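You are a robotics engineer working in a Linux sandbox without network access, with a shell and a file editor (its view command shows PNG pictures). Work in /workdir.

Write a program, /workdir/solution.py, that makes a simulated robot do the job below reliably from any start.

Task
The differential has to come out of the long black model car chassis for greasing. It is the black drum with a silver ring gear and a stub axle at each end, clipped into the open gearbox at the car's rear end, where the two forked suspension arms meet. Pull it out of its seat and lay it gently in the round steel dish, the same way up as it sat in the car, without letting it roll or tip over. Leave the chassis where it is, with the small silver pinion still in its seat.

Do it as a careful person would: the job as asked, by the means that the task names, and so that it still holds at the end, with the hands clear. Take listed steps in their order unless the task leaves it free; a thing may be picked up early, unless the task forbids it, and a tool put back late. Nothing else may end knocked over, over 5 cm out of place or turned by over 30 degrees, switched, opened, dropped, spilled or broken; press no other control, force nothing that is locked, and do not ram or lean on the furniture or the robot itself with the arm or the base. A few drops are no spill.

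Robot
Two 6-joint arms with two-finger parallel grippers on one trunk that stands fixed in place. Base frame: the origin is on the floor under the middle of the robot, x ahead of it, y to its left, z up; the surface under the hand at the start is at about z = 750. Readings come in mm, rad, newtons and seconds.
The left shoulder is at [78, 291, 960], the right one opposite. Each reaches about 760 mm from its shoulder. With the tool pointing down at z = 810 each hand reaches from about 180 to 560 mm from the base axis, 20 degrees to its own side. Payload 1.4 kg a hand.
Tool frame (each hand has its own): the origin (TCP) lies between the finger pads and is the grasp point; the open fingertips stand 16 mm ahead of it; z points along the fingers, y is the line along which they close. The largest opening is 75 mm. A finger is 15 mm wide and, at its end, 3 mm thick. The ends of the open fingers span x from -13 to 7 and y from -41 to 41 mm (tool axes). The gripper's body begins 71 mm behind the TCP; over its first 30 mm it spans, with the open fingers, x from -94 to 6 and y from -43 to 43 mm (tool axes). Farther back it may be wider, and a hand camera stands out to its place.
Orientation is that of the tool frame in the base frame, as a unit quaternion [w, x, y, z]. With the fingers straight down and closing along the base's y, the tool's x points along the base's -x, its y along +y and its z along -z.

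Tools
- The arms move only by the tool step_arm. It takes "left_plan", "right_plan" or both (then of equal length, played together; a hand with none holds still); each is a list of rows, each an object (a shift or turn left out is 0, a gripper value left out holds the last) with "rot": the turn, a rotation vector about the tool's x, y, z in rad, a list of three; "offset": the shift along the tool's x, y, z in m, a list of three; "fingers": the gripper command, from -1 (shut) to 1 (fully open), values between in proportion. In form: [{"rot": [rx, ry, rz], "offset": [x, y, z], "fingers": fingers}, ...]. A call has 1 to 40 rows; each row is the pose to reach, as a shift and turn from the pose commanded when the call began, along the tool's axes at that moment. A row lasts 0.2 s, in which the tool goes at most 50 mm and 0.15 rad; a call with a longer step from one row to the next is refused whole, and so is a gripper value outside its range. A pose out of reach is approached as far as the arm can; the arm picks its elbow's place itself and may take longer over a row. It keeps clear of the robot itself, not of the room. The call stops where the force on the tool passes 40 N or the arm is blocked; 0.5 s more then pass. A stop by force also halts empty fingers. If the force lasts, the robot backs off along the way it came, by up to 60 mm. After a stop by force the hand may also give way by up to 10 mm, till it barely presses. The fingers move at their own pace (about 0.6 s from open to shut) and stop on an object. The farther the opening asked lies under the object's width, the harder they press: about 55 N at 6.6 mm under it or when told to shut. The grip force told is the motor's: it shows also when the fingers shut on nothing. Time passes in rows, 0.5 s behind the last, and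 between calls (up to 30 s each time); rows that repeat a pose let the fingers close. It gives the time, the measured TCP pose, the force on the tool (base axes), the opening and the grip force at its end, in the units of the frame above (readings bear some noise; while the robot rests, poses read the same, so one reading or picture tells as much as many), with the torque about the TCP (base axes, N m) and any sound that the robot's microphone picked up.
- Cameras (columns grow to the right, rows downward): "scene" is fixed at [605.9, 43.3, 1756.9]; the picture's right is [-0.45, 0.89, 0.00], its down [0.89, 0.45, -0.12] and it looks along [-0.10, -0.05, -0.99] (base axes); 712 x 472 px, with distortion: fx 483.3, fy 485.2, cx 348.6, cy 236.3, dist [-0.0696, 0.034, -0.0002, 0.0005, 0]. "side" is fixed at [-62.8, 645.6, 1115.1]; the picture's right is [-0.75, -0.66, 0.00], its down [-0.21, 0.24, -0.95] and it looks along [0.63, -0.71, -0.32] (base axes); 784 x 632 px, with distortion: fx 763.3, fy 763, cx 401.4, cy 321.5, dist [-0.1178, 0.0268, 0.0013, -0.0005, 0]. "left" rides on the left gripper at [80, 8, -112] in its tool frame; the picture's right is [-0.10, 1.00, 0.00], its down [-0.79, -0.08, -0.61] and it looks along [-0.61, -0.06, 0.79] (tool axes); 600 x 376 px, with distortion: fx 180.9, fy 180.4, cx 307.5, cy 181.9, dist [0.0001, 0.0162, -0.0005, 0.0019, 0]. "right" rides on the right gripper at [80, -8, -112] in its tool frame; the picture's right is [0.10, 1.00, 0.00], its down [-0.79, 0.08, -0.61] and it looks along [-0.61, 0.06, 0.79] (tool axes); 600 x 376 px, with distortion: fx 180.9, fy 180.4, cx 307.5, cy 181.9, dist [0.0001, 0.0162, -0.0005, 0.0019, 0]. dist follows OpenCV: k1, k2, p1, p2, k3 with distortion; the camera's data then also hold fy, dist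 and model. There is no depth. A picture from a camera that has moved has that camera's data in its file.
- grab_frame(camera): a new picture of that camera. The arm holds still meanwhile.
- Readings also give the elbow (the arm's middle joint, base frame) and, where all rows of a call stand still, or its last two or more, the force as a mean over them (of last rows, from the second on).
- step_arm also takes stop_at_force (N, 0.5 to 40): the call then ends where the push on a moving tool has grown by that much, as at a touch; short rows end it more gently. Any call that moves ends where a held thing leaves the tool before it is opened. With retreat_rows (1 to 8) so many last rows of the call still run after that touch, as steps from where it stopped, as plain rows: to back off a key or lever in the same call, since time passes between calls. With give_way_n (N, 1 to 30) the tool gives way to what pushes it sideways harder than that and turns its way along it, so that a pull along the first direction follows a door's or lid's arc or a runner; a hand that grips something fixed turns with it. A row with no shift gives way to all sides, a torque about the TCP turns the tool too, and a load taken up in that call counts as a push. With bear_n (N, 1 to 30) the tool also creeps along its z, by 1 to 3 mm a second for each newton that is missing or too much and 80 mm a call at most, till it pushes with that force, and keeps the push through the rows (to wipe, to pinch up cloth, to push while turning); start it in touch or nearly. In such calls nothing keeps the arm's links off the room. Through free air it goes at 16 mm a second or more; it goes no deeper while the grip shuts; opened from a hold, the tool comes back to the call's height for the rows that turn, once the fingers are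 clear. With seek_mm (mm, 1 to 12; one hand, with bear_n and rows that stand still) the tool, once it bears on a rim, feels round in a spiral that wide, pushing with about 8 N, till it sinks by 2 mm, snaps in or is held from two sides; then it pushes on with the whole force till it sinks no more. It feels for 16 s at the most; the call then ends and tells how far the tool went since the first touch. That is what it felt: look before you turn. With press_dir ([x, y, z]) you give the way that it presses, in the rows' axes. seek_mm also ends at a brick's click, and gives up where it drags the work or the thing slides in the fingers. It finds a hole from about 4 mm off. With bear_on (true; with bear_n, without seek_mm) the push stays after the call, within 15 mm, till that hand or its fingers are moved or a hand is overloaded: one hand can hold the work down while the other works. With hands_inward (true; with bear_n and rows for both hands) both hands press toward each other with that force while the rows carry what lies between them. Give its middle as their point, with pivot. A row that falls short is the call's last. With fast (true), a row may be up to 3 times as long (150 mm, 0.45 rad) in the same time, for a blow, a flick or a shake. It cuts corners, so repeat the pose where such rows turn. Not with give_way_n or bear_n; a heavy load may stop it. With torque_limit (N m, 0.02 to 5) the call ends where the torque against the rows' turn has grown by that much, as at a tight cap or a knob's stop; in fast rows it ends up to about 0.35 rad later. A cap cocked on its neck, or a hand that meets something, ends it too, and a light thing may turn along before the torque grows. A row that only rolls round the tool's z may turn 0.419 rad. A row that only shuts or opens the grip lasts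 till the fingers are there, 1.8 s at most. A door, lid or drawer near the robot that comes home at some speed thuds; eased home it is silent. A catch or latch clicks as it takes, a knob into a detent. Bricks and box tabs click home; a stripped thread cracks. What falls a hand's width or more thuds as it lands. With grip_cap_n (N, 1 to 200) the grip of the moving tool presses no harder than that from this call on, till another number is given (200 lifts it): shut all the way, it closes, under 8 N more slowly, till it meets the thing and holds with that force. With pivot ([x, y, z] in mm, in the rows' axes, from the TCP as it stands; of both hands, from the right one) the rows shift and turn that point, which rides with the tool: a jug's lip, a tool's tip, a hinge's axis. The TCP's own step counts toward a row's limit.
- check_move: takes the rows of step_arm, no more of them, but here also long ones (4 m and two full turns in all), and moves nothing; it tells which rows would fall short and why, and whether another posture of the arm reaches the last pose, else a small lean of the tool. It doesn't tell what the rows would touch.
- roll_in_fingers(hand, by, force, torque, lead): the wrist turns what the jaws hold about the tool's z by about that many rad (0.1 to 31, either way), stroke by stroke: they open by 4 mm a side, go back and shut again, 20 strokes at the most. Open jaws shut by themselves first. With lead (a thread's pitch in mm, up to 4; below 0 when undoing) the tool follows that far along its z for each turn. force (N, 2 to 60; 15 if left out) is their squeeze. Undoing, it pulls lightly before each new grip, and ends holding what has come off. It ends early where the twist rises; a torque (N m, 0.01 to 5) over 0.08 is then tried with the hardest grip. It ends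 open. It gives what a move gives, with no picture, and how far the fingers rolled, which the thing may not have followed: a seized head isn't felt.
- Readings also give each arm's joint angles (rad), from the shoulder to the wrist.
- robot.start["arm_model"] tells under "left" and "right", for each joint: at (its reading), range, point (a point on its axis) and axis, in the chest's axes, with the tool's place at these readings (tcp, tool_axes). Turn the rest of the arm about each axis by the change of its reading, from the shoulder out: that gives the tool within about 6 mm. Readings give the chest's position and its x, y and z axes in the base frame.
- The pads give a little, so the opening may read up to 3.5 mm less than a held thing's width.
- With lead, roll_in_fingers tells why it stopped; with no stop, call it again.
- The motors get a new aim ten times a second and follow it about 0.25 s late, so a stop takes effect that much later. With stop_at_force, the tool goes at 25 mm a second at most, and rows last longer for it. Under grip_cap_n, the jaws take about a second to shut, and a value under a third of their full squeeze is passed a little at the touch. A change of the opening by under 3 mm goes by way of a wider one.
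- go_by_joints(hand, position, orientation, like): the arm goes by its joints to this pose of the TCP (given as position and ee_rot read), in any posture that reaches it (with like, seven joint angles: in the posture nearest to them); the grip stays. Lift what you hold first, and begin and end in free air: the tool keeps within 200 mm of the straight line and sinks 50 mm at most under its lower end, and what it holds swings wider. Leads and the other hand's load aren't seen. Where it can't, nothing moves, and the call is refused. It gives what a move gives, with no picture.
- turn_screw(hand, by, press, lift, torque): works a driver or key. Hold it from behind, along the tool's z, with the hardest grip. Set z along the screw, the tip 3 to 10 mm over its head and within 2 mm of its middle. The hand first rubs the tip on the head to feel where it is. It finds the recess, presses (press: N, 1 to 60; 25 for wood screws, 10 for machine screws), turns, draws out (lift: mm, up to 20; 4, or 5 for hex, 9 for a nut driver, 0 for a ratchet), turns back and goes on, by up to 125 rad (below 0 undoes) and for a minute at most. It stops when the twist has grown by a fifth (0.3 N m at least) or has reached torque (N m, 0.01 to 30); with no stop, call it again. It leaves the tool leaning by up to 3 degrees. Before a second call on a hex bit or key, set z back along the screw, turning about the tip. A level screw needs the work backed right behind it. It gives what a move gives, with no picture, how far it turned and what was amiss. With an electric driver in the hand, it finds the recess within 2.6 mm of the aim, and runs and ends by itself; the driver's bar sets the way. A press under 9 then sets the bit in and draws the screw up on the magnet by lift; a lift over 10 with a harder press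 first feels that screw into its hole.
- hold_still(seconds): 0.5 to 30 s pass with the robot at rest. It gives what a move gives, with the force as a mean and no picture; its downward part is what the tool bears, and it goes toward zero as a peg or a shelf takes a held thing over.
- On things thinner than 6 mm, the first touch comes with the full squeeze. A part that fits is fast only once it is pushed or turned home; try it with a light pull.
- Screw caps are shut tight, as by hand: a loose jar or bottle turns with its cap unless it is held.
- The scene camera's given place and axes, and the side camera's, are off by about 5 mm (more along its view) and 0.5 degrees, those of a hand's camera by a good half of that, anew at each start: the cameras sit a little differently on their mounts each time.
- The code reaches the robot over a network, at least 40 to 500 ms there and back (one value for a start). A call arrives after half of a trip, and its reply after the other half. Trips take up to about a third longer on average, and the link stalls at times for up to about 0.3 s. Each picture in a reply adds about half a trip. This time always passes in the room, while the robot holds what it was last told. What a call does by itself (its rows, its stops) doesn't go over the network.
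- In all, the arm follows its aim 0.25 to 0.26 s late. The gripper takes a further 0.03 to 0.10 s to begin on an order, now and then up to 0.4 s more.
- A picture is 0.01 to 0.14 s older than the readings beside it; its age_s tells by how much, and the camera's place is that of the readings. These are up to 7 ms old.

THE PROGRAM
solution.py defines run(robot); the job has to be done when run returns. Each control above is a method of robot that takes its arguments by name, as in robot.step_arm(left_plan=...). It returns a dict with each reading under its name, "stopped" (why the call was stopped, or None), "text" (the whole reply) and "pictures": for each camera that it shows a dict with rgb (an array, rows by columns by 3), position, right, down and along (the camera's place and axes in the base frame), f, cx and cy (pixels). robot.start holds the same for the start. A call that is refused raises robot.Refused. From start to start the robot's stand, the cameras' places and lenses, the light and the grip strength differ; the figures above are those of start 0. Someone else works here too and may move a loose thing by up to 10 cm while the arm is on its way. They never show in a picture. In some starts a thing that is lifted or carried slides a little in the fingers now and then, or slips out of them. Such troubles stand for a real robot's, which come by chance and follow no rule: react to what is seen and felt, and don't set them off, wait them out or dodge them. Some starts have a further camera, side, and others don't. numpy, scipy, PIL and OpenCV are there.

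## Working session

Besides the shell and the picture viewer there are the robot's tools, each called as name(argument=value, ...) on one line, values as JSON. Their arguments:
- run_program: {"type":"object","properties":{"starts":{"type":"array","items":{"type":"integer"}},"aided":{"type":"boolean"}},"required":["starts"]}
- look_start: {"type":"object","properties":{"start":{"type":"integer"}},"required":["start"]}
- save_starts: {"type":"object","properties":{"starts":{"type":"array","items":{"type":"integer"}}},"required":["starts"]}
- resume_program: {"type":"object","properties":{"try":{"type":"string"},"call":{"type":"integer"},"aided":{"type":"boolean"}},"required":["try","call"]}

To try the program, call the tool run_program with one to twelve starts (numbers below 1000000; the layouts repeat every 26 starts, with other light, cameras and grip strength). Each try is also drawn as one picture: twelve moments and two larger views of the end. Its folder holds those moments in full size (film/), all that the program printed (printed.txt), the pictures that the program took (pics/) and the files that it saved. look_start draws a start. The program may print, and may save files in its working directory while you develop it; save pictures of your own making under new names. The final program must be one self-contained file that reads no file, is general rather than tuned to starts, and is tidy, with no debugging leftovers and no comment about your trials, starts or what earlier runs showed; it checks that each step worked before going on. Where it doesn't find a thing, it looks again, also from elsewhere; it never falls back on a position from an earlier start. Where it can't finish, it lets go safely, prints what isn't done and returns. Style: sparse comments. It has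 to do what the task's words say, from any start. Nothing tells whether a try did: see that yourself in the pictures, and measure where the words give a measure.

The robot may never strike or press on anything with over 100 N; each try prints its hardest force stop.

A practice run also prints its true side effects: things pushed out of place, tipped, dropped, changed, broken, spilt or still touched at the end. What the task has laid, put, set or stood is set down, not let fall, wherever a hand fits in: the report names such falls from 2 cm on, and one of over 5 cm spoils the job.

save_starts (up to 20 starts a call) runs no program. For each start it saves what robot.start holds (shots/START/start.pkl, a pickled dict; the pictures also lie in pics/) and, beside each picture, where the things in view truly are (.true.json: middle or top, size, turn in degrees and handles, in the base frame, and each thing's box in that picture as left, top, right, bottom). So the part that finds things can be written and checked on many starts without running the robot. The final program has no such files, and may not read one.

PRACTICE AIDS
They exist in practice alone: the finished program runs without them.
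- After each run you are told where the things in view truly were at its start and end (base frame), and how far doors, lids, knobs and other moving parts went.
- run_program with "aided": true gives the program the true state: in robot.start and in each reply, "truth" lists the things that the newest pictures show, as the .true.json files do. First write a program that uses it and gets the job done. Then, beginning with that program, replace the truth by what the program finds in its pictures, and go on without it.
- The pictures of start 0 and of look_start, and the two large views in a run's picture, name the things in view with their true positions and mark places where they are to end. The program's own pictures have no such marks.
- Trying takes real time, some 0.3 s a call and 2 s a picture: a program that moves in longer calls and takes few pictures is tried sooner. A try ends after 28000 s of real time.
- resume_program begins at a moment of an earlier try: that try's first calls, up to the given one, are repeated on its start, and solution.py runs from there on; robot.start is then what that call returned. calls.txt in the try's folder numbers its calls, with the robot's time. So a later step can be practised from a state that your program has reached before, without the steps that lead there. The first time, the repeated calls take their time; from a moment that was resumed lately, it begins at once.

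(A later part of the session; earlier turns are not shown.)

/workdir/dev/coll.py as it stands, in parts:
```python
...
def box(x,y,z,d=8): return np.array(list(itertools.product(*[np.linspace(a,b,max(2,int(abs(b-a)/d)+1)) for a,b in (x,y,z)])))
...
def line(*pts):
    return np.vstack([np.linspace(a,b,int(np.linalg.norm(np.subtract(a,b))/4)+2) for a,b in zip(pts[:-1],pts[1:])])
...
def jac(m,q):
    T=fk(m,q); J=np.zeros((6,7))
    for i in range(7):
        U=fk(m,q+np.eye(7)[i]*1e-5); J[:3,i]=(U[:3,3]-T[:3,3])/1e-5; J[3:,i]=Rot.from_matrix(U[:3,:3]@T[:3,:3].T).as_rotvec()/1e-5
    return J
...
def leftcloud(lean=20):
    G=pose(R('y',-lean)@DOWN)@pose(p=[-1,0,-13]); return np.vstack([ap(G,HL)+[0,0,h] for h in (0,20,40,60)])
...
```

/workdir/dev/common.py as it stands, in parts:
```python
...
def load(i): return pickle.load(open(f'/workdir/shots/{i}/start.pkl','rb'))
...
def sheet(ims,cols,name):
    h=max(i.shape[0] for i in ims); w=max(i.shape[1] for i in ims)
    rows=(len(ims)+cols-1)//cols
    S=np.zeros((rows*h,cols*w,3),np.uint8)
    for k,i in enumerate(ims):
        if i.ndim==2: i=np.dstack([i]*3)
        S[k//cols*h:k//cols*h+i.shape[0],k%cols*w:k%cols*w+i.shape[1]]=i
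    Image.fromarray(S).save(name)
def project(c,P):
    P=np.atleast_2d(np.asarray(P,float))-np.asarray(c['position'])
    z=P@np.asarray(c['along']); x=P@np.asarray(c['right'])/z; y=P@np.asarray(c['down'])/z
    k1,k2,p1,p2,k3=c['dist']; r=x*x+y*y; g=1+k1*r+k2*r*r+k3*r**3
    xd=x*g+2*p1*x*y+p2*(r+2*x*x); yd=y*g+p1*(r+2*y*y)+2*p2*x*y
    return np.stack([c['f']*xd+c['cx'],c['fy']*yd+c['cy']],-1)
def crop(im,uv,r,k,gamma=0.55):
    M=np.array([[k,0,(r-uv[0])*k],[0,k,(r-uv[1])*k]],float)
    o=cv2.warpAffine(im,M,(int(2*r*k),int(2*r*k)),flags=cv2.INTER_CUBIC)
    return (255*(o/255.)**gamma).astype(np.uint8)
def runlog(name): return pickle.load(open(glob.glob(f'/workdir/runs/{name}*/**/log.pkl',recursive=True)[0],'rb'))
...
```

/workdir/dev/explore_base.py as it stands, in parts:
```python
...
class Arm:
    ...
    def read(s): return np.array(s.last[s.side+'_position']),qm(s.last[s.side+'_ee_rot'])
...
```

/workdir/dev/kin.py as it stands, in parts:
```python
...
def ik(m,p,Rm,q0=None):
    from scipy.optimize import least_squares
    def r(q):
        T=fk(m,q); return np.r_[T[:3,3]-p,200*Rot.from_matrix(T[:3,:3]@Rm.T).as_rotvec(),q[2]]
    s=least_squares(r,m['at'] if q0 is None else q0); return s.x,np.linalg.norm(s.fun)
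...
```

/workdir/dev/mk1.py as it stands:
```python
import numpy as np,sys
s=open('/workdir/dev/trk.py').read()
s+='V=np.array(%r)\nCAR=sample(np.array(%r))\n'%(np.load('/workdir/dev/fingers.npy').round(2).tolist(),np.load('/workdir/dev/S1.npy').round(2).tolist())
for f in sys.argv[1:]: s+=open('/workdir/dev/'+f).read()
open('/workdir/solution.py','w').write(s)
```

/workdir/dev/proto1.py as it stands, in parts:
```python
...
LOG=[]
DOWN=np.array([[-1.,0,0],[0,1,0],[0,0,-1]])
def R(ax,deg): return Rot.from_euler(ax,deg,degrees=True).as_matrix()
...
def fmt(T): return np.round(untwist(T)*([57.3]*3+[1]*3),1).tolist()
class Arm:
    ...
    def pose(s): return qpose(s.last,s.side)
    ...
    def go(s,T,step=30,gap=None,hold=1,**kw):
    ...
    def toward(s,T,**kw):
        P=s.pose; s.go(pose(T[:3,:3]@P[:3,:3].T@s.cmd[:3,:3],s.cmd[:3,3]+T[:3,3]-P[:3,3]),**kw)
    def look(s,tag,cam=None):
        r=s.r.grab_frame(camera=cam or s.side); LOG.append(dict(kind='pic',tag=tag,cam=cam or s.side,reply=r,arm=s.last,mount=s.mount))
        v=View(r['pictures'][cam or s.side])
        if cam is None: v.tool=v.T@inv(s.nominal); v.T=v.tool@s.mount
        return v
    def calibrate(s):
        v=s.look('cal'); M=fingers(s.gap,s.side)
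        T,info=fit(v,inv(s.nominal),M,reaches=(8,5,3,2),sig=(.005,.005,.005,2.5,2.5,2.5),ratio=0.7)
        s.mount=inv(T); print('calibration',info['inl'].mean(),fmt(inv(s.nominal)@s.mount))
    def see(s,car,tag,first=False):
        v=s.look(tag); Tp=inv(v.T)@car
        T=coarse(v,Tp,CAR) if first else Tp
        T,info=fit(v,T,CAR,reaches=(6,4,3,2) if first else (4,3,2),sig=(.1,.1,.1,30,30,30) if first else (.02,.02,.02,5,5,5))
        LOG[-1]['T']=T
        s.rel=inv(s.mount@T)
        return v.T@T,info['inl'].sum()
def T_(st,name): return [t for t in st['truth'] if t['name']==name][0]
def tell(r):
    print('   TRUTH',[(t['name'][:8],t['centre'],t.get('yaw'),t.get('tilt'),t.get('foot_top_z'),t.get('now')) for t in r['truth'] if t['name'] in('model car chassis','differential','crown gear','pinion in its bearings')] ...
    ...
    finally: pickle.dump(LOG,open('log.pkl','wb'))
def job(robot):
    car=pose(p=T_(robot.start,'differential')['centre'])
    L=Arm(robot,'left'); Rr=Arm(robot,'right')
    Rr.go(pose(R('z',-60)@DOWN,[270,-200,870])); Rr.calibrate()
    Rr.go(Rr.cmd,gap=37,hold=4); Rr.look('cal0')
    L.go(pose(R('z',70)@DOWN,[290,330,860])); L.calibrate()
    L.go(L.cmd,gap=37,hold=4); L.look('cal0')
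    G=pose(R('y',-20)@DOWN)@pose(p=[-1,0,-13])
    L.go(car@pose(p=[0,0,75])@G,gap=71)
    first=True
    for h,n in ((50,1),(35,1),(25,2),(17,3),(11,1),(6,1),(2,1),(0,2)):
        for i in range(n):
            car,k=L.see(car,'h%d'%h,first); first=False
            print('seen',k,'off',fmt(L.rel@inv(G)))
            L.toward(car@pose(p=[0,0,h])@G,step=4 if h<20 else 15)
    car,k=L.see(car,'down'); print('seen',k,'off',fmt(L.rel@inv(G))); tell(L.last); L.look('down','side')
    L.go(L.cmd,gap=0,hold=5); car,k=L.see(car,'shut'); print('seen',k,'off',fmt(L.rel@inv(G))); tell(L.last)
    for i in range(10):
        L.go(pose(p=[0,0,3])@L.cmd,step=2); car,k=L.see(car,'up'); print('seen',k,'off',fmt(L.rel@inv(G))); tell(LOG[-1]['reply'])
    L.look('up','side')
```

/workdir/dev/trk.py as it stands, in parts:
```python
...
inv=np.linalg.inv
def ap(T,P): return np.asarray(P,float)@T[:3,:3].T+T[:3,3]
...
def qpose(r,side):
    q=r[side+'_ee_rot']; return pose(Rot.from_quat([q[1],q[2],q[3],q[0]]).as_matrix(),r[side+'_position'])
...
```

View /workdir/dev/a.png

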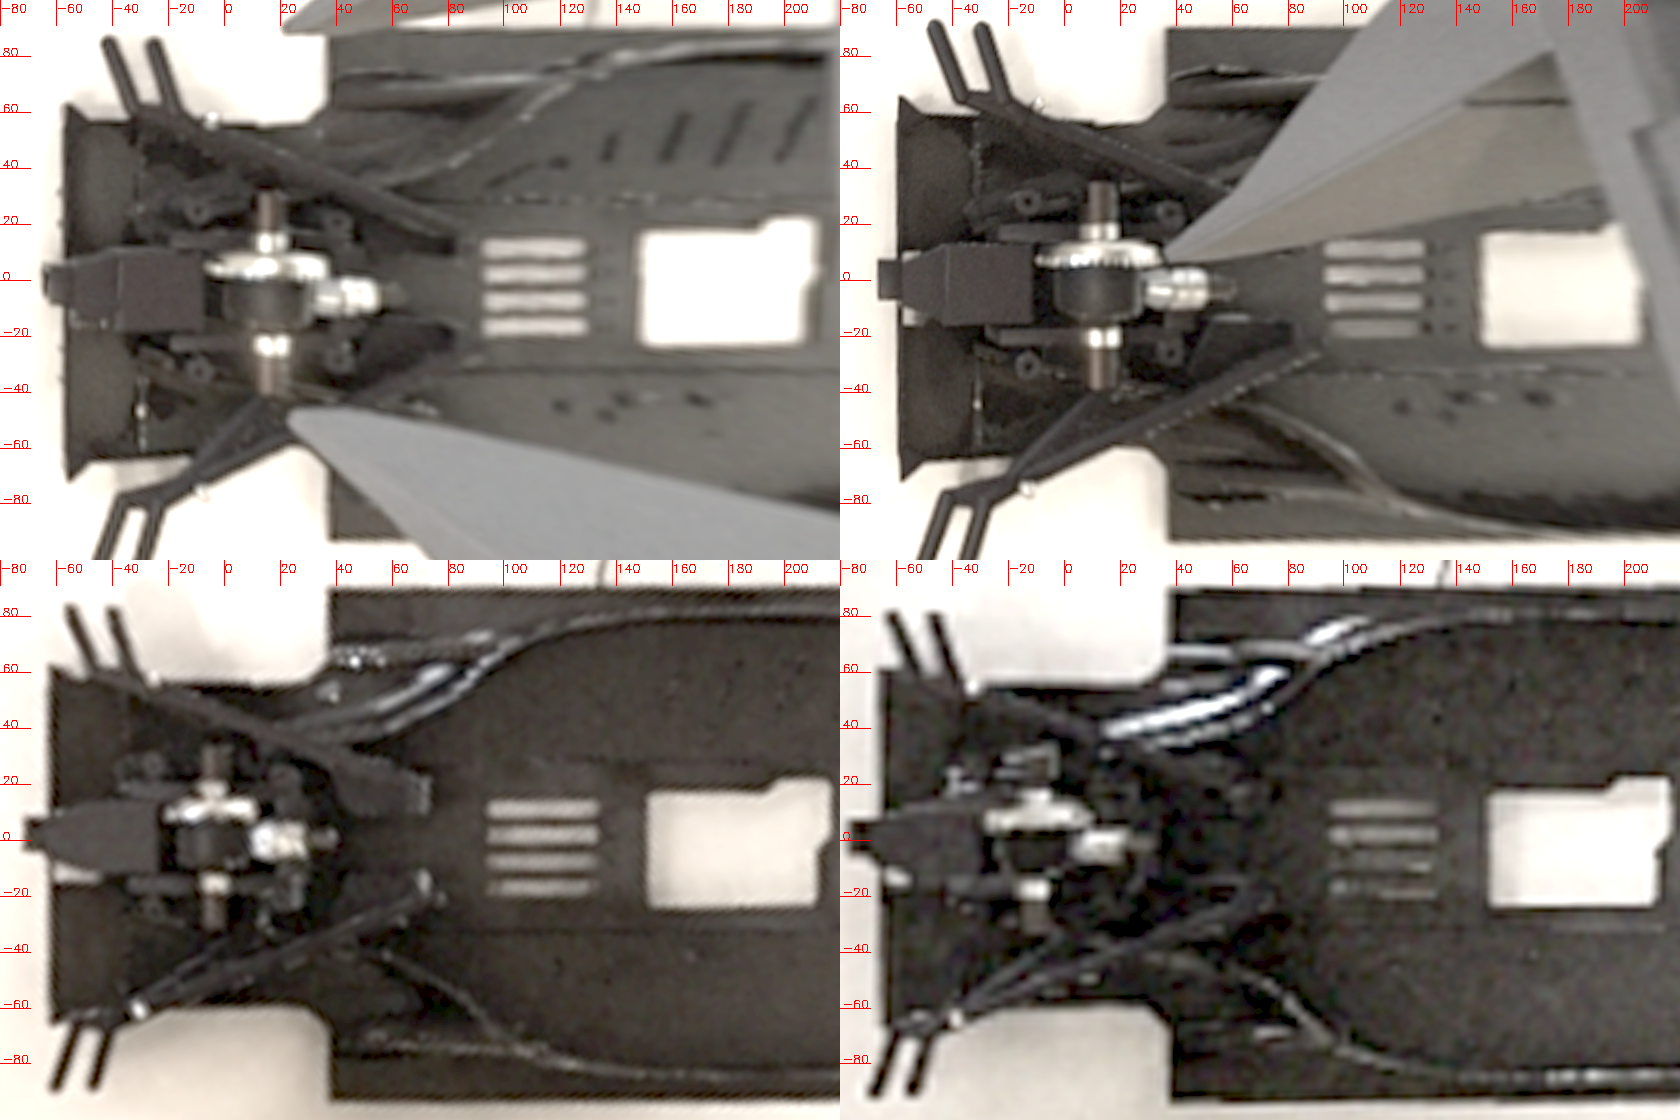

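```bash
cd /workdir/dev; cat > t.py <<'E'
from coll import *
from scipy.optimize import minimize, differential_evolution
OB=np.vstack([line((72,-20,-5),(0,-47,2),(-45,-67,4),(-54,-88,4)),line((-35,-65,4),(-41,-88,4)),line((10,-40,-15),(40,-38,-12),(80,-60,-8),(120,-80,-3),(200,-85,0),(270,-70,0)),box((-18,30),(-31,31),(6,6)),box((-17,17),(-12,12),(17,17))])
to=cKDTree(OB); D=np.array([456,72,782]); far=HR[:,2]<-35
for lean in (20,30):
  tl=cKDTree(leftcloud(lean))
  for name,b in (('tub',[(90,145),(-45,-20),(-30,-30)]),('block',[(-45,-28),(-6,0),(0,0)]),('diffuser',[(-52,-35),(-42,-22),(-19,-19)])):
    def ev(x):
        q=np.r_[x[:2],0,x[2:6]]; return q
    def f(x,pr=False):
        Rm=R('z',x[4])@R('y',-x[3])@R('z',x[5]-x[4])@DOWN; T=pose(Rm,x[:3])@pose(p=[0,0,-16]); C=ap(T,HR)
        low=C[far,2].min()+32; cl=min(60,tl.query(C[::4],distance_upper_bound=60)[0].min()); co=min(30,to.query(C[::2],distance_upper_bound=30)[0].min())
        q,e=ik(MR,T[:3,3]+D,Rm,[.5,.8,0,1.3,.5,1.5,0])
        J=jac(MR,q)[2]
        c=-min(cl,30)-min(co,12)*2-min(low,30)+e+60*max(0,1.1-q[3])+60*max(0,abs(q[4])-1.05)+60*max(0,abs(q[6])-1.7)+0.05*np.linalg.norm(J[4:])+0.05*abs(x[1])
        if pr: print(lean,name,x.round(),'left',round(cl),'car',round(co),'table',round(low),q.round(2),round(e),J.round(),flush=True)
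        return c
    r=differential_evolution(f,b+[(0,60),(-20,140),(-130,150)],popsize=8,maxiter=22,seed=1,polish=False,tol=0)
    f(r.x,True)
E
time python3 t.py
```

```text
20 tub [109. -24. -30.  38.  45.  61.] left 2 car 15 table 32 [ 0.6   1.11  0.    1.1   0.28  1.45 -0.43] 0 [   0. -584.    0. -348. -115.   -1.   -8.]
20 block [-43.  -1.   0.  18.  91.  95.] left 1 car 19 table 81 [ 0.79  0.97 -0.    1.11  0.83  1.34 -0.84] 0 [   0. -489.    0. -270.  -27.   -5.   -1.]
20 diffuser [-46. -32. -19.  54.  55. 144.] left 32 car 13 table 30 [ 0.82  0.74  0.    2.32 -0.85  1.45 -1.65] 0 [   0. -455.    0. -277. -198.   14.  -35.]
30 tub [120. -23. -30.  41.  47.   5.] left 30 car 7 table 31 [ 0.5   1.15 -0.    1.07  0.24  1.36  0.49] 0 [   0. -590.    0. -349. -118.  -43.   19.]
30 block [-40.  -2.   0.  15.  96. 123.] left 1 car 14 table 81 [ 0.82  0.97  0.    1.12  0.88  1.38 -1.31] 0 [   0. -490.    0. -273.  -31.   10.   -5.]
30 diffuser [-50. -24. -19.  12.  90.  87.] left 1 car 23 table 65 [ 0.79  1.02 -0.    1.1   0.88  1.43 -0.71] 0 [   0. -468.    0. -244.   -3.    5.    0.]
real	0m55.942s
user	0m56.078s
sys	0m0.044s
```

```bash
cd /workdir/dev; cat > t.py <<'E'
from coll import *
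OB=np.vstack([line((72,-20,-5),(0,-47,2),(-45,-67,4),(-54,-88,4)),line((-35,-65,4),(-41,-88,4)),line((10,-40,-15),(40,-38,-12),(80,-60,-8),(120,-80,-3),(200,-85,0),(270,-70,0)),box((-18,30),(-31,31),(6,6)),box((-17,17),(-12,12),(17,17))])
to=cKDTree(OB); D=np.array([456,72,782]); far=HR[:,2]<-35
TL=[cKDTree(leftcloud(l)) for l in (20,28,35)]
out=[]
for P in ((110,-32,-30),(135,-32,-30)):
 for tilt in (25,32,39):
  for az in (30,50,70,90):
   for yaw in (-30,0,30,60):
        Rm=R('z',az)@R('y',-tilt)@R('z',yaw-az)@DOWN; T=pose(Rm,P)@pose(p=[0,0,-16]); C=ap(T,HR)
        low=C[far,2].min()+32; cl=[round(min(60,tl.query(C[::4],distance_upper_bound=60)[0].min())) for tl in TL]; co=min(30,to.query(C[::2],distance_upper_bound=30)[0].min())
        q,e=ik(MR,T[:3,3]+D,Rm,[.5,.8,0,1.3,.5,1.5,0])
        if e<2 and q[3]>.55 and q[4]<1.15 and cl[1]>20 and co>8 and low>30: print(P,tilt,az,yaw,cl,round(co),round(low),q,jac(MR,q)[2,4:].round())
E
time python3 t.py
```

```text
real	0m1.728s
user	0m1.823s
sys	0m0.056s
```

```bash
cd /workdir/dev; sed -i 's/if e<2 and q\[3\]>.55 and q\[4\]<1.15 and cl\[1\]>20 and co>8 and low>30:/if e<2 and cl[1]>10 and P[0]>120:/' t.py; python3 t.py
```

```text
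(135, -32, -30) 32 50 0 [20, 20, 21] 13 39 [ 0.48  1.52 -0.    0.24  0.85  1.36  0.53] [-84. -48.  18.]
(135, -32, -30) 39 50 0 [27, 31, 31] 6 33 [ 0.46  1.24 -0.    0.86  0.39  1.32  0.55] [-106.  -51.   21.]
(135, -32, -30) 39 50 30 [22, 34, 40] 8 27 [0.5  1.24 0.   0.84 0.42 1.34 0.05] [-107.  -32.    9.]
(135, -32, -30) 39 70 60 [30, 46, 59] 9 26 [ 0.47  1.51 -0.    0.26  0.83  1.13 -0.45] [-85. -46.   5.]
```

```bash
cd /workdir/dev; python3 - <<'E'
s=open('proto1.py').read()
s=s[:s.index('def job(robot)')]
open('base1.py','w').write(s)
E
cat > proto2.py <<'E'
def job(robot):
    car0=car=pose(p=T_(robot.start,'differential')['centre'])
    L=Arm(robot,'left'); Rr=Arm(robot,'right')
    Rr.go(pose(R('z',-60)@DOWN,[270,-200,870])); Rr.calibrate()
    Rr.go(Rr.cmd,gap=0,hold=4); Rr.look('cal0')
    L.go(pose(R('z',70)@DOWN,[290,330,860])); L.calibrate()
    L.go(L.cmd,gap=20,hold=4); L.look('cal0')
    Rr.go(car@pose(R('z',30)@R('y',-15)@DOWN,[-10,-50,110]))
    rc,k=Rr.see(car,'r1',True); print('right seen',k,fmt(inv(car0)@rc))
    H=pose(R('z',50)@R('y',-39)@R('z',-15)@DOWN,[130,-36,-30])@pose(p=[0,0,-16])
    Rr.go(rc@pose(p=[-40,-30,110])@H); Rr.look('r2')
    Rr.go(rc@pose(p=[0,0,60])@H); Rr.look('r3')
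    Rr.toward(rc@pose(p=[0,0,25])@H); Rr.look('r4')
    Rr.toward(rc@pose(p=[0,0,10])@H); Rr.look('r5'); Rr.look('r5','side')
    d=(Rr.cmd[:3,:3].T@[0,0,-1.]).tolist()
    for i in range(2):
        r=Rr.last=L.last=robot.step_arm(right_plan=[dict(offset=[0,0,0])]*20,bear_n=14,bear_on=True,press_dir=d); print(r['text']); tell(r)
    Rr.look('press'); Rr.look('press','side'); Rr.look('press','scene')
    G=pose(R('y',-25)@DOWN)@pose(p=[-1,0,-13])
    L.go(car@pose(p=[0,0,75])@G,gap=71)
    first=True
    for h,n in ((50,1),(35,1),(25,1),(17,2),(11,1),(6,1),(2,1),(0,2)):
        for i in range(n):
            car,k=L.see(car,'h%d'%h,first); first=False
            print('seen',k,'off',fmt(L.rel@inv(G)))
            L.toward(car@pose(p=[0,0,h])@G,step=4 if h<20 else 15)
    car,k=L.see(car,'down'); print('seen',k,'off',fmt(L.rel@inv(G))); tell(L.last); L.look('down','side')
    L.go(L.cmd,gap=0,hold=5); car,k=L.see(car,'shut'); print('seen',k,'off',fmt(L.rel@inv(G))); tell(L.last)
    z0=L.pose[2,3]
    for i in range(16):
        L.go(pose(p=[0,0,5])@L.cmd,step=2.5); print('  right',L.last['right_position'],L.last['right_ft_force']); L.look('up'); tell(LOG[-1]['reply'])
        if L.pose[2,3]>z0+25: break
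    L.look('up','side')
E
python3 mk1.py base1.py proto2.py
```

```text
(no output)
```

run_program(starts=[1], aided=true)

```text
start 1: the program ran to its end; ended at 68 s after 78 calls; force stops 0; side effects: chassis was pushed out of place; chassis is still touched; picture: runs/006_start1/film.png
truly, at the start (base frame, mm): model car chassis middle [592.0, 20.0, 766.0], turned -90.0 degrees; steel parts dish middle [280.0, 200.0, 760.0], turned -90.0 degrees; steel washer middle [298.0, 222.0, 755.0], turned -90.0 degrees; steel washer middle [277.0, 226.0, 755.0], turned -50.0 degrees; right suspension arm middle [402.0, -29.0, 779.0], turned to -0.0 degrees (shut 0.0, open 22.0); left suspension arm middle [403.0, 67.0, 777.0], turned to -0.0 degrees (shut 0.0, open 22.0); differential middle [406.0, 22.0, 782.0], turned -90.0 degrees; crown gear middle [406.0, 25.0, 782.0], turned to -0.0 degrees (shut 0.0, open 360.0); pinion shaft middle [431.0, 21.0, 782.0], turned to -0.0 degrees (shut 0.0, open 360.0); pinion in its bearings middle [432.0, 21.0, 782.0], turned -90.0 degrees; small screwdriver middle [486.0, 364.0, 758.0], turned 7.0 degrees; 2 mm black hex key middle [550.0, 125.0, 751.0], turned -102.0 degrees; 3 mm silver hex key middle [462.0, 409.0, 751.0], turned -10.0 degrees; white cap middle [560.0, 311.0, 758.0], turned 39.0 degrees; thread lock tube middle [579.0, 288.0, 756.0], turned 39.0 degrees; drive shaft middle [478.0, -340.0, 753.0], turned -94.0 degrees
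truly, at the end (base frame, mm): model car chassis middle [633.0, 85.0, 780.0], turned -81.0 degrees; steel parts dish middle [280.0, 200.0, 760.0], turned -90.0 degrees; differential middle [450.0, 57.0, 805.0], turned -81.0 degrees; crown gear middle [450.0, 60.0, 805.0], turned to 0.0 degrees (shut 0.0, open 360.0); left suspension arm middle [440.0, 101.0, 806.0], turned to -0.0 degrees (shut 0.0, open 22.0); right suspension arm middle [453.0, 7.0, 797.0], turned to -0.0 degrees (shut 0.0, open 22.0); pinion shaft middle [475.0, 60.0, 803.0], turned to 0.0 degrees (shut 0.0, open 360.0); pinion in its bearings middle [476.0, 60.0, 803.0], turned -81.0 degrees; steel washer middle [298.0, 222.0, 755.0], turned -90.0 degrees; steel washer middle [277.0, 226.0, 755.0], turned -50.0 degrees; thread lock tube middle [579.0, 288.0, 756.0], turned 39.0 degrees; cocktail stick middle [623.0, 292.0, 751.0], turned -18.0 degrees; white cap middle [560.0, 311.0, 758.0], turned 39.0 degrees; gearbox cover middle [701.0, -230.0, 761.0], turned -90.0 degrees; cocktail stick middle [685.0, 325.0, 751.0], turned -59.0 degrees; cocktail stick middle [700.0, 330.0, 751.0], turned -50.0 degrees
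truly, parts that move: right suspension arm turns from 0 (shut) to 22 (open) degrees: -0 at the start, -0 to -0 on the way, -0 at the end; left suspension arm turns from 0 (shut) to 22 (open) degrees: -0 at the start, -0 to -0 on the way, -0 at the end; crown gear turns from 0 (shut) to 360 (open) degrees: -0 at the start, -0 to -0 on the way, 0 at the end; pinion shaft turns from 0 (shut) to 360 (open) degrees: -0 at the start, -0 to -0 on the way, 0 at the end
40.5] F [4.8, -0.2, -15.6] gap 24.6 55.1 None []
  right [586.6, 25.9, 766.5] [-4.6, -2.5, 16.3]
   TRUTH [('model ca', [633.0, 76.0, 771.0], -81.0, 5, [744.0, 798.0], None), ('differen', [450.0, 48.0, 790.0], -81.0, 5, [783.0, 798.0], None), ('crown ge', [450.0, 51.0, 791.0], None, None, None, 0.0), ('pinion i', [476.0, 51.0, 790.0], -81.0, 5, [784.0, 796.0], None)]
  left t 62.2 at [407.0, 44.3, 808.4] err [ -5.9  14.3 -42.1] F [4.8, -1.8, -14.9] gap 24.6 55.2 None []
  right [586.2, 28.5, 767.9] [-6.6, -3.0, 16.1]
   TRUTH [('model ca', [633.0, 80.0, 773.0], -81.0, 6, [743.0, 804.0], None), ('differen', [450.0, 52.0, 794.0], -81.0, 6, [786.0, 801.0], None), ('crown ge', [449.0, 55.0, 794.0], None, None, None, 0.0), ('pinion i', [475.0, 55.0, 793.0], -81.0, 6, [787.0, 799.0], None)]
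  left t 63.6 at [406.2, 45.7, 810.6] err [ -6.7  15.7 -44.9] F [6.7, -1.4, -16.9] gap 24.6 55.0 None []
  right [585.5, 30.7, 768.6] [-6.4, -2.3, 14.7]
   TRUTH [('model ca', [632.0, 82.0, 774.0], -81.0, 6, [742.0, 806.0], None), ('differen', [449.0, 53.0, 795.0], -81.0, 6, [788.0, 803.0], None), ('crown ge', [449.0, 56.0, 796.0], None, None, None, 0.0), ('pinion i', [475.0, 56.0, 795.0], -81.0, 6, [788.0, 801.0], None)]
  left t 65.1 at [406.5, 46.7, 813.4] err [ -6.4  16.7 -47.1] F [5.6, -1.5, -17.1] gap 24.6 54.7 None []
  right [585.6, 32.0, 770.1] [-5.9, -2.6, 16.5]
   TRUTH [('model ca', [632.0, 83.0, 776.0], -81.0, 6, [742.0, 810.0], None), ('differen', [449.0, 55.0, 798.0], -81.0, 6, [790.0, 806.0], None), ('crown ge', [449.0, 58.0, 798.0], None, None, None, 0.0), ('pinion i', [475.0, 58.0, 797.0], -81.0, 6, [791.0, 803.0], None)]
  left t 66.6 at [406.9, 47.5, 816.9] err [ -6.   17.5 -48.6] F [6.9, -0.4, -17.7] gap 24.6 55.1 None []
  right [585.8, 33.1, 772.2] [-6.2, -2.1, 14.9]
   TRUTH [('model ca', [633.0, 84.0, 778.0], -81.0, 7, [742.0, 814.0], None), ('differen', [450.0, 56.0, 801.0], -81.0, 7, [793.0, 809.0], None), ('crown ge', [449.0, 59.0, 802.0], None, None, None, 0.0), ('pinion i', [476.0, 59.0, 800.0], -81.0, 7, [794.0, 807.0], None)]
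  left t 67.9 at [407.1, 48.5, 820.8] err [ -5.8  18.5 -49.7] F [7.8, -0.6, -18.4] gap 24.6 55.5 None []
  right [586.0, 34.1, 774.2] [-6.4, -1.6, 15.9]
   TRUTH [('model ca', [633.0, 85.0, 780.0], -81.0, 7, [741.0, 818.0], None), ('differen', [450.0, 57.0, 805.0], -81.0, 7, [797.0, 813.0], None), ('crown ge', [450.0, 60.0, 805.0], None, None, None, 0.0), ('pinion i', [476.0, 60.0, 803.0], -81.0, 7, [797.0, 810.0], None)]
```

```bash
cd /workdir; head -c 7000 runs/006_start1/printed.txt; cd dev; cat > t.py <<'E'
from common import *
L=runlog('006_start1')
ims=[]
for e in L:
    if e['kind']=='pic' and e['tag'] in('r1','r2','r3','r4','r5','press'):
        c=e['reply']['pictures'][e['cam']]
        ims.append((255*(c['rgb']/255.)**.6).astype(np.uint8) if e['cam']=='right' else crop(c['rgb'],project(c,[500,0,800])[0],150,2)[112:488])
sheet(ims,3,'a.png')
E
python3 t.py
```

```text
  right t 2.6 at [269.4, -200.1, 870.9] err [-0.6 -0.1  0.9] F [1.4, 1.7, 1.0] gap 75.0 0.0 None []
calibration 0.9888888888888889 [0.1, -0.1, -0.2, 0.3, 1.1, -0.9]
  right t 4.7 at [269.0, -200.9, 870.4] err [-1.  -0.9  0.4] F [2.8, 1.3, 0.5] gap 0.0 42.1 None []
  left t 7.8 at [291.7, 328.4, 862.3] err [ 1.7 -1.6  2.3] F [-1.2, -0.3, 1.7] gap 75.0 0.1 None []
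calibration 0.9777777777777777 [-0.0, 0.1, 0.1, 1.6, 0.2, 2.3]
  left t 9.9 at [291.3, 328.4, 861.2] err [ 1.3 -1.6  1.2] F [-0.8, 0.0, 1.5] gap 20.6 0.1 None []
  right t 13.6 at [395.6, -30.6, 893.7] err [-0.4 -2.6  1.7] F [-3.4, -2.6, -1.1] gap 0.0 43.0 None []
right seen 253 [-0.9, 1.1, 0.5, -2.2, -1.3, 4.1]
  right t 15.4 at [492.5, -49.5, 880.4] err [2.9 1.4 2.3] F [2.3, 1.7, 0.9] gap 0.0 42.5 None []
  right t 16.9 at [526.4, -22.9, 831.2] err [-2.1 -1.5  4.2] F [-5.2, -2.4, 0.8] gap 0.0 42.3 None []
  right t 18.2 at [530.7, -20.2, 794.8] err [0.8 0.2 7.1] F [1.6, 0.0, 1.6] gap 0.0 42.8 None []
  right t 19.3 at [530.0, -21.1, 777.5] err [3.3 1.3 7.6] F [1.0, 0.3, 1.8] gap 0.0 42.7 None []
clock: 24.1
left_position: [291.0, 328.5, 861.0]
left_ee_rot: [0.002, -0.573, 0.82, 0.0]
left_ft_force: [-0.5, -0.3, 0.7]
left_mean force: [-0.59, -0.44, 0.95]
left_ft_torque: [0.01, 0.0, -0.04]
left_finger_gap: 20.6
left_grip_force: 0.0
left_joint angles: [-0.276, 0.056, 0.0, 2.262, 0.822, 1.573, 0.944]
left_elbow: [92.8, 309.0, 1223.9]
right_position: [564.0, 0.3, 766.9]
right_ee_rot: [0.349, -0.288, 0.869, 0.199]
right_ft_force: [-8.0, -5.0, 12.5]
right_mean force: [-5.88, -3.6, 9.78]
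right_still pressing with: 14
right_ft_torque: [-0.02, -0.09, -0.03]
right_finger_gap: 0.0
right_grip_force: 42.5
right_joint angles: [0.466, 0.988, 0.0, 1.422, -0.059, 1.302, -0.059]
right_elbow: [274.9, -192.0, 1105.1]
right joints allow a turn about the tool's z of: [2.094, -1.92]
chest position: [-0.2, -0.1, 960.0]
chest axes: [[1.0, 0.0, 0.0003], [0.0, 1.0, 0.0], [-0.0003, 0.0, 1.0]]
   TRUTH [('model ca', [612.0, 44.0, 766.0], -84.0, 0, [750.0, 782.0], None), ('pinion i', [453.0, 29.0, 782.0], -84.0, 0, [776.0, 788.0], None), ('differen', [427.0, 28.0, 782.0], -84.0, 0, [776.0, 788.0], None), ('crown ge', [427.0, 31.0, 782.0], None, None, None, 0.0)]
clock: 28.7
left_position: [291.0, 328.5, 860.9]
left_ee_rot: [0.002, -0.573, 0.82, 0.0]
left_ft_force: [-0.5, 0.6, 1.0]
left_mean force: [-0.68, -0.28, 0.96]
left_ft_torque: [-0.02, 0.02, -0.01]
left_finger_gap: 20.6
left_grip_force: 0.0
left_joint angles: [-0.276, 0.056, 0.0, 2.262, 0.822, 1.573, 0.944]
left_elbow: [92.8, 309.0, 1223.9]
right_position: [579.2, 10.7, 765.2]
right_ee_rot: [0.382, -0.289, 0.852, 0.21]
right_ft_force: [-6.1, -3.7, 14.4]
right_mean force: [-6.95, -4.0, 14.4]
right_still pressing with: 14
right_ft_torque: [-0.02, -0.06, 0.01]
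right_finger_gap: 0.0
right_grip_force: 42.2
right_joint angles: [0.466, 1.033, 0.0, 1.393, -0.152, 1.29, -0.056]
right_elbow: [280.0, -188.9, 1094.9]
right joints allow a turn about the tool's z of: [2.094, -1.92]
chest position: [-0.3, -0.2, 960.0]
chest axes: [[1.0, 0.0, 0.0003], [0.0, 1.0, 0.0001], [-0.0003, -0.0001, 1.0]]
   TRUTH [('model ca', [626.0, 58.0, 766.0], -80.0, 0, [750.0, 782.0], None), ('pinion i', [468.0, 32.0, 782.0], -80.0, 0, [776.0, 788.0], None), ('differen', [442.0, 29.0, 782.0], -80.0, 0, [776.0, 788.0], None), ('crown ge', [442.0, 31.0, 782.0], None, None, None, 0.0)]
  left t 32.0 at [399.6, 23.6, 870.0] err [-1.8  1.6  0.8] F [-3.9, 2.9, -0.2] gap 71.2 0.0 None []
seen 136 off [1.5, -1.8, -11.2, -5.0, 4.2, 72.9]
  left t 33.4 at [405.6, 17.1, 848.9] err [-1.6 -0.2  2.9] F [-6.4, 5.7, -0.7] gap 71.2 0.0 None []
seen 92 off [0.3, -0.4, -1.5, 4.7, -4.7, 51.4]
  left t 34.7 at [402.4, 18.0, 836.0] err [ 0.8 -2.   6.6] F [1.1, -1.0, 3.0] gap 71.2 0.1 None []
seen 75 off [1.0, -1.1, 0.7, -1.9, -6.5, 36.4]
  left t 35.8 at [402.6, 24.3, 823.0] err [ 0.6 -1.9  5.7] F [1.4, -3.6, 1.6] gap 71.2 0.1 None []
seen 62 off [0.5, -0.6, 0.7, -3.8, -1.3, 23.4]
  left t 37.1 at [407.1, 26.3, 816.6] err [ 1.5 -1.6  6.1] F [-0.2, -0.7, 1.6] gap 71.2 0.0 None []
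seen 60 off [0.4, -0.0, -0.1, 0.5, -0.3, 17.6]
  left t 38.2 at [407.0, 26.4, 814.7] err [ 1.5 -1.6  4.8] F [0.8, -0.5, 1.6] gap 71.2 0.0 None []
seen 61 off [0.1, 0.3, -0.1, -0.9, -0.4, 15.5]
  left t 39.6 at [407.8, 25.7, 810.8] err [ 1.5 -2.   5.9] F [-1.2, -0.9, 2.6] gap 71.2 0.1 None []
seen 58 off [0.4, 0.4, -0.2, -2.6, -1.6, 12.4]
  left t 40.9 at [410.6, 26.8, 804.1] err [ 2.  -2.4  6.2] F [1.3, -2.5, 1.4] gap 71.2 0.0 None []
seen 49 off [1.0, 0.2, -0.8, -1.4, -2.6, 6.4]
  left t 42.2 at [410.8, 28.7, 799.0] err [ 1.3 -2.9  6.2] F [1.1, -0.8, 2.9] gap 71.2 0.0 None []
seen 44 off [1.6, 0.2, -0.3, 1.9, -2.2, 2.0]
  left t 43.3 at [406.6, 33.0, 788.4] err [-1.  -0.  -1.7] F [2.4, -3.2, -0.5] gap 71.2 0.1 None []
seen 34 off [0.9, 0.0, -0.7, -3.6, 5.1, -10.4]
  left t 45.0 at [409.8, 32.1, 792.1] err [-3.1  2.1 -8.4] F [-2.3, 1.7, -2.5] gap 71.2 0.1 None []
seen 43 off [-0.2, -0.6, -0.4, -1.3, 2.9, -6.6]
   TRUTH [('model ca', [634.0, 66.0, 766.0], -78.0, 0, [750.0, 782.0], None), ('crown ge', [451.0, 33.0, 782.0], None, None, None, 0.0), ('differen', [452.0, 30.0, 782.0], -78.0, 0, [776.0, 788.0], None), ('pinion i', [478.0, 34.0, 782.0], -78.0, 0, [776.0, 788.0], None)]
  left t 47.9 at [411.6, 28.8, 794.4] err [-1.3 -1.2 -6.1] F [1.5, -2.4, 0.4] gap 24.4 55.1 None []
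seen 93 off [-1.7, -1.7, -1.4, 1.5, 0.5, -9.1]
   TRUTH [('model ca', [636.0, 66.0, 766.0], -79.0, 0, [750.0, 782.0], None), ('differen', [453.0, 34.0, 782.0], -79.0, 0, [776.0, 788.0], None), ('crown ge', [452.0, 37.0, 782.0], None, None, None, 0.0), ('pinion i', [478.0, 38.0, 782.0], -79.0, 0, [776.0, 788.0], None)]
  left t 49.4 at [411.7, 29.0, 794.7] err [ -1.2  -1.  -10.8] F [0.7, 0.0, -2.8] gap 24.6 54.9 None []
  right [589.2, 17.1, 763.8] [-3.7, -2.4, 15.2]
   TRUTH [('model ca', [636.0, 66.0, 766.0], -79.0, 0, [750.0, 782.0], None), ('differen', [453.0, 34.0, 782.0], -79.0, 0, [776.0, 788.0], None), ('crown ge', [452.0, 37.0, 782.0], None, None, None, 0.0), ('pinion i', [479.0, 38.0, 782.0], -79.0, 0, [776.0, 788.0], None)]
  left t 50.9 at [411.7, 29.2, 795.2] err [ -1.2  -0.8 -15.3] F [3.0, -2.9, -4.2] gap 24.6 55.0 None []
  right [589.2, 17.2, 763.8] [-3.8, -3.1, 15.1]
   TRUTH [('model ca', [636.0, 66.0, 766.0], -79.0, 0, [750.0, 782.0], None), ('differen', [453.0, 34.0, 782.0], -79.0, 0, [776.0, 788.0], None), ('crown ge', [452.0, 37.0, 782.0], None, None, None, -0.0), ('pinion i', [479.0, 38.0, 782.0], -79.0, 0, [776.0, 788.0], None)]
  left t 52.4 at [411.3, 30.0, 795.5] err [ -1.6   0.  -20. ] F [2.8, -2.4, -5.6] gap 24.6 55.3 None []
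  right [589.1, 17.6, 763.8] [-3.6, -2.1, 13.9]
   TRUTH [('model ca', [636.0, 67.0, 766.0], -80.0, 0, [750.0, 783.0], None), ('differen', [453.0, 35.0, 782.0], -80.0, 0, [776.0, 788.0], None), ('crown ge', [452.0, 38.0, 782.0], None, None, None, 0.0), ('pinion i', [479.0, 39.0, 782.0], -80.0, 0, [777.0, 788.0], None)]
  left t 53.9 at [410.8, 3
```

View /workdir/dev/a.png

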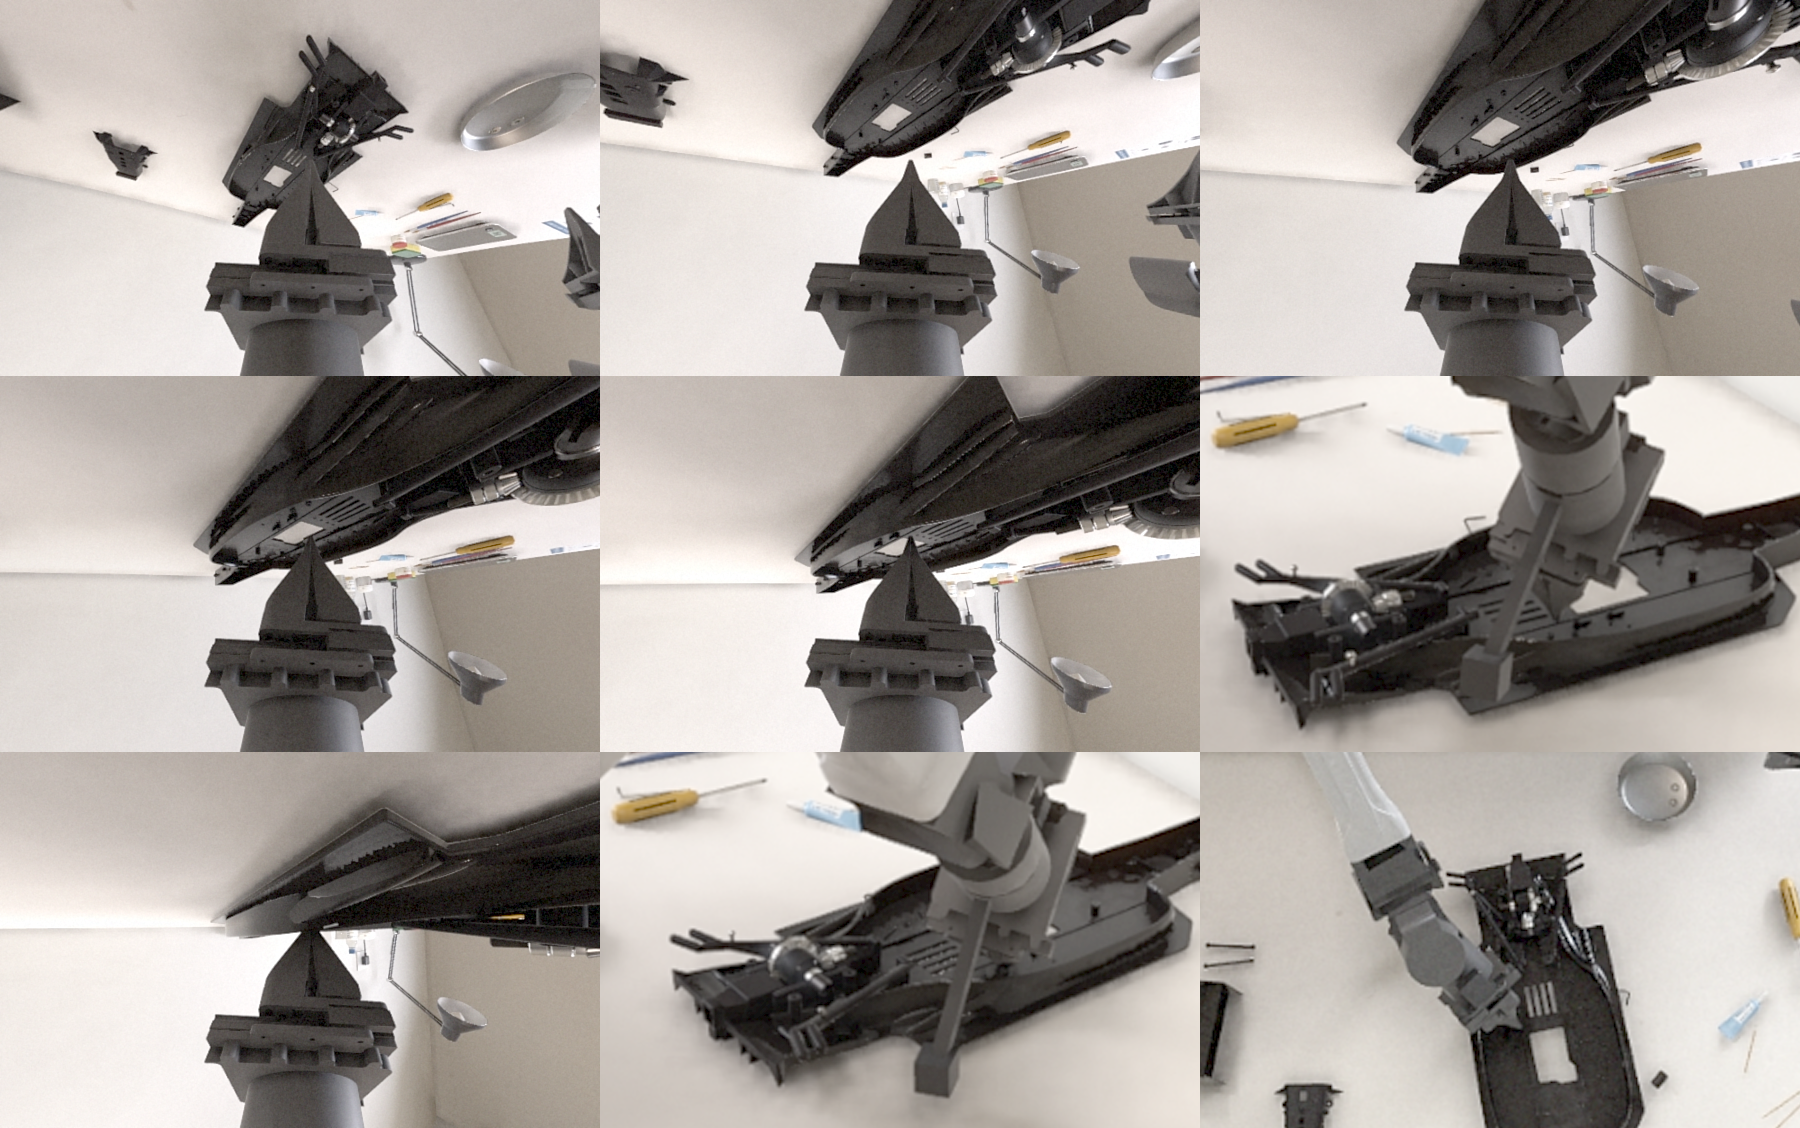

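```bash
cd /workdir; grep -A2 -E "left t (5[0-9]|60)" runs/006_start1/printed.txt | cut -c1-175; cd dev; cat > t.py <<'E'
from coll import *
from scipy.optimize import least_squares
L=runlog('006_start1'); s=load(1); m=s['arm_model']['right']; ml=s['arm_model']['left']
cmd=[e for e in L if e['kind']=='move' and e['side']=='right'][-1]['cmd']
r=[e for e in L if e['kind']=='pic' and e['tag']=='press'][0]['arm']
P=qpose(r,'right'); q,_=ik(m,P[:3,3],P[:3,:3],r['right_joint angles']); print(q,r['right_joint angles'])
tau=jac(m,q).T@np.r_[np.array(r['right_mean force'])/1000,r['right_ft_torque']]; print(tau)
for d in (40,60,80,100,120):
    qc,_=ik(m,cmd[:3,3]-[0,0,d],cmd[:3,:3],q); print(d,(q-qc)*1000,tau/(q-qc))
for e in L:
    if e['kind']=='move' and e['side']=='left' and e['reply']['clock']>49:
        r=e['reply']; P=qpose(r,'left'); q,_=ik(ml,P[:3,3],P[:3,:3],r['left_joint angles']); qc,_=ik(ml,e['cmd'][:3,3],e['cmd'][:3,:3],q)
        tau=jac(ml,q).T@np.r_[np.array(r['left_ft_force'])/1000,r['left_ft_torque']]
        print(np.round((q-qc)*1000),tau)
E
python3 t.py 2>/dev/null
```

```text
  left t 50.9 at [411.7, 29.2, 795.2] err [ -1.2  -0.8 -15.3] F [3.0, -2.9, -4.2] gap 24.6 55.0 None []
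  right [589.2, 17.2, 763.8] [-3.8, -3.1, 15.1]
   TRUTH [('model ca', [636.0, 66.0, 766.0], -79.0, 0, [750.0, 782.0], None), ('differen', [453.0, 34.0, 782.0], -79.0, 0, [776.0, 788.0], None), ('crown ge', [452.0, 37.0, 78
  left t 52.4 at [411.3, 30.0, 795.5] err [ -1.6   0.  -20. ] F [2.8, -2.4, -5.6] gap 24.6 55.3 None []
  right [589.1, 17.6, 763.8] [-3.6, -2.1, 13.9]
   TRUTH [('model ca', [636.0, 67.0, 766.0], -80.0, 0, [750.0, 783.0], None), ('differen', [453.0, 35.0, 782.0], -80.0, 0, [776.0, 788.0], None), ('crown ge', [452.0, 38.0, 78
  left t 53.9 at [410.8, 32.8, 796.6] err [ -2.1   2.8 -23.9] F [4.1, -1.5, -7.6] gap 24.6 54.9 None []
  right [588.9, 18.8, 764.1] [-3.8, -2.7, 14.9]
   TRUTH [('model ca', [636.0, 68.0, 767.0], -80.0, 1, [748.0, 786.0], None), ('differen', [453.0, 38.0, 783.0], -80.0, 1, [777.0, 790.0], None), ('crown ge', [452.0, 41.0, 78
  left t 55.4 at [410.6, 34.4, 797.9] err [ -2.3   4.4 -27.6] F [3.6, -1.4, -11.8] gap 24.6 54.8 None []
  right [589.0, 19.3, 764.1] [-4.5, -2.9, 14.9]
   TRUTH [('model ca', [636.0, 69.0, 767.0], -81.0, 2, [747.0, 788.0], None), ('differen', [452.0, 40.0, 784.0], -81.0, 2, [778.0, 791.0], None), ('crown ge', [452.0, 43.0, 78
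  left t 56.9 at [409.1, 36.7, 799.3] err [ -3.8   6.7 -31.2] F [4.6, -0.3, -12.9] gap 24.6 55.6 None []
  right [588.0, 21.1, 764.1] [-5.5, -2.7, 14.9]
   TRUTH [('model ca', [635.0, 71.0, 768.0], -81.0, 3, [746.0, 790.0], None), ('differen', [451.0, 43.0, 785.0], -81.0, 3, [779.0, 792.0], None), ('crown ge', [451.0, 46.0, 78
  left t 58.4 at [408.7, 37.9, 800.7] err [ -4.2   7.9 -34.8] F [4.1, -1.6, -13.3] gap 24.6 55.0 None []
  right [587.7, 22.1, 764.8] [-5.9, -3.0, 15.7]
   TRUTH [('model ca', [635.0, 72.0, 769.0], -81.0, 4, [745.0, 792.0], None), ('differen', [451.0, 44.0, 787.0], -81.0, 4, [780.0, 793.0], None), ('crown ge', [450.0, 47.0, 78
  left t 59.6 at [407.4, 40.1, 803.4] err [ -5.5  10.1 -37.1] F [5.0, -1.5, -14.0] gap 24.6 55.7 None []
  right [586.9, 24.9, 765.6] [-6.0, -2.5, 15.1]
   TRUTH [('model ca', [633.0, 76.0, 771.0], -81.0, 4, [745.0, 797.0], None), ('differen', [450.0, 47.0, 789.0], -81.0, 4, [782.0, 796.0], None), ('crown ge', [449.0, 50.0, 78
  left t 60.9 at [407.2, 41.0, 805.0] err [ -5.7  11.  -40.5] F [4.8, -0.2, -15.6] gap 24.6 55.1 None []
  right [586.6, 25.9, 766.5] [-4.6, -2.5, 16.3]
   TRUTH [('model ca', [633.0, 76.0, 771.0], -81.0, 5, [744.0, 798.0], None), ('differen', [450.0, 48.0, 790.0], -81.0, 5, [783.0, 798.0], None), ('crown ge', [450.0, 51.0, 79
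[ 0.47  1.03  0.    1.39 -0.15  1.29 -0.06] [0.466, 1.033, 0.0, 1.393, -0.152, 1.29, -0.056]
[ 0.09 -6.89  0.   -2.54 -0.74 -0.58  0.1 ]
40 [  -0.81   27.5     0.    -62.55 -229.79  -37.82    7.46] [-1.15e+02 -2.50e+02  2.07e+10  4.06e+01  3.20e+00  1.55e+01  1.39e+01]
60 [  -0.81  -22.83   -0.    -55.84 -186.18  -37.82    7.46] [-1.15e+02  3.02e+02 -2.18e+11  4.55e+01  3.95e+00  1.55e+01  1.39e+01]
80 [  -0.81  -75.95    0.    -42.66 -146.23  -37.82    7.46] [-1.15e+02  9.07e+01  7.57e+15  5.95e+01  5.03e+00  1.55e+01  1.39e+01]
100 [  -0.81 -131.74    0.    -22.91 -110.19  -37.82    7.46] [-1.15e+02  5.23e+01  1.11e+17  1.11e+02  6.67e+00  1.55e+01  1.39e+01]
120 [  -0.81 -190.08   -0.      3.58  -78.33  -37.82    7.46] [-1.15e+02  3.62e+01 -5.84e+14 -7.10e+02  9.39e+00  1.55e+01  1.39e+01]
[  1.  23.   0.  10. -30.  -7.  -8.] [-0.09  1.03 -0.    0.47 -0.05 -0.04 -0.06]
[  1.  30.   0.  18. -47.  -6. -10.] [ 0.37  1.03 -0.   -0.51 -0.84 -0.24  0.03]
[  2.  40.   0.  21. -56.  -4. -16.] [ 0.34  1.74 -0.    0.08 -0.61 -0.2  -0.1 ]
[  1.  47.   0.  25. -58.   4. -29.] [-0.15  2.49  0.    0.41 -0.65  0.04 -0.31]
[  0.  55.   0.  28. -62.   7. -38.] [ 0.03  4.37  0.    1.72 -0.32 -0.02 -0.42]
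[  1.  63.  -0.  27. -54.  14. -43.] [-0.61  4.81 -0.    1.96 -0.32  0.29 -0.49]
[  1.  69.   0.  31. -60.  16. -45.] [ 0.06  4.86 -0.    1.87 -0.46 -0.03 -0.48]
[ -0.  74.   0.  30. -50.  19. -49.] [-0.19  5.04 -0.    1.81 -0.62  0.1  -0.49]
[ -1.  80.  -0.  35. -57.  19. -53.] [-0.54  5.95  0.    2.67 -0.25  0.21 -0.61]
[ -4.  83.   0.  35. -49.  25. -62.] [ 0.01  5.58 -0.    2.22 -0.47  0.03 -0.54]
[ -4.  85.   0.  43. -53.  28. -62.] [-0.59  6.25  0.    2.31 -0.69  0.25 -0.57]
[ -6.  92.  -0.  39. -48.  29. -61.] [-0.29  6.42  0.    2.63 -0.55  0.11 -0.54]
[ -7.  93.  -0.  44. -53.  33. -62.] [-1.02  6.7  -0.    2.75 -0.56  0.42 -0.57]
[ -7.  92.   0.  50. -57.  37. -61.] [-1.19  6.86  0.    2.64 -0.78  0.46 -0.53]
```

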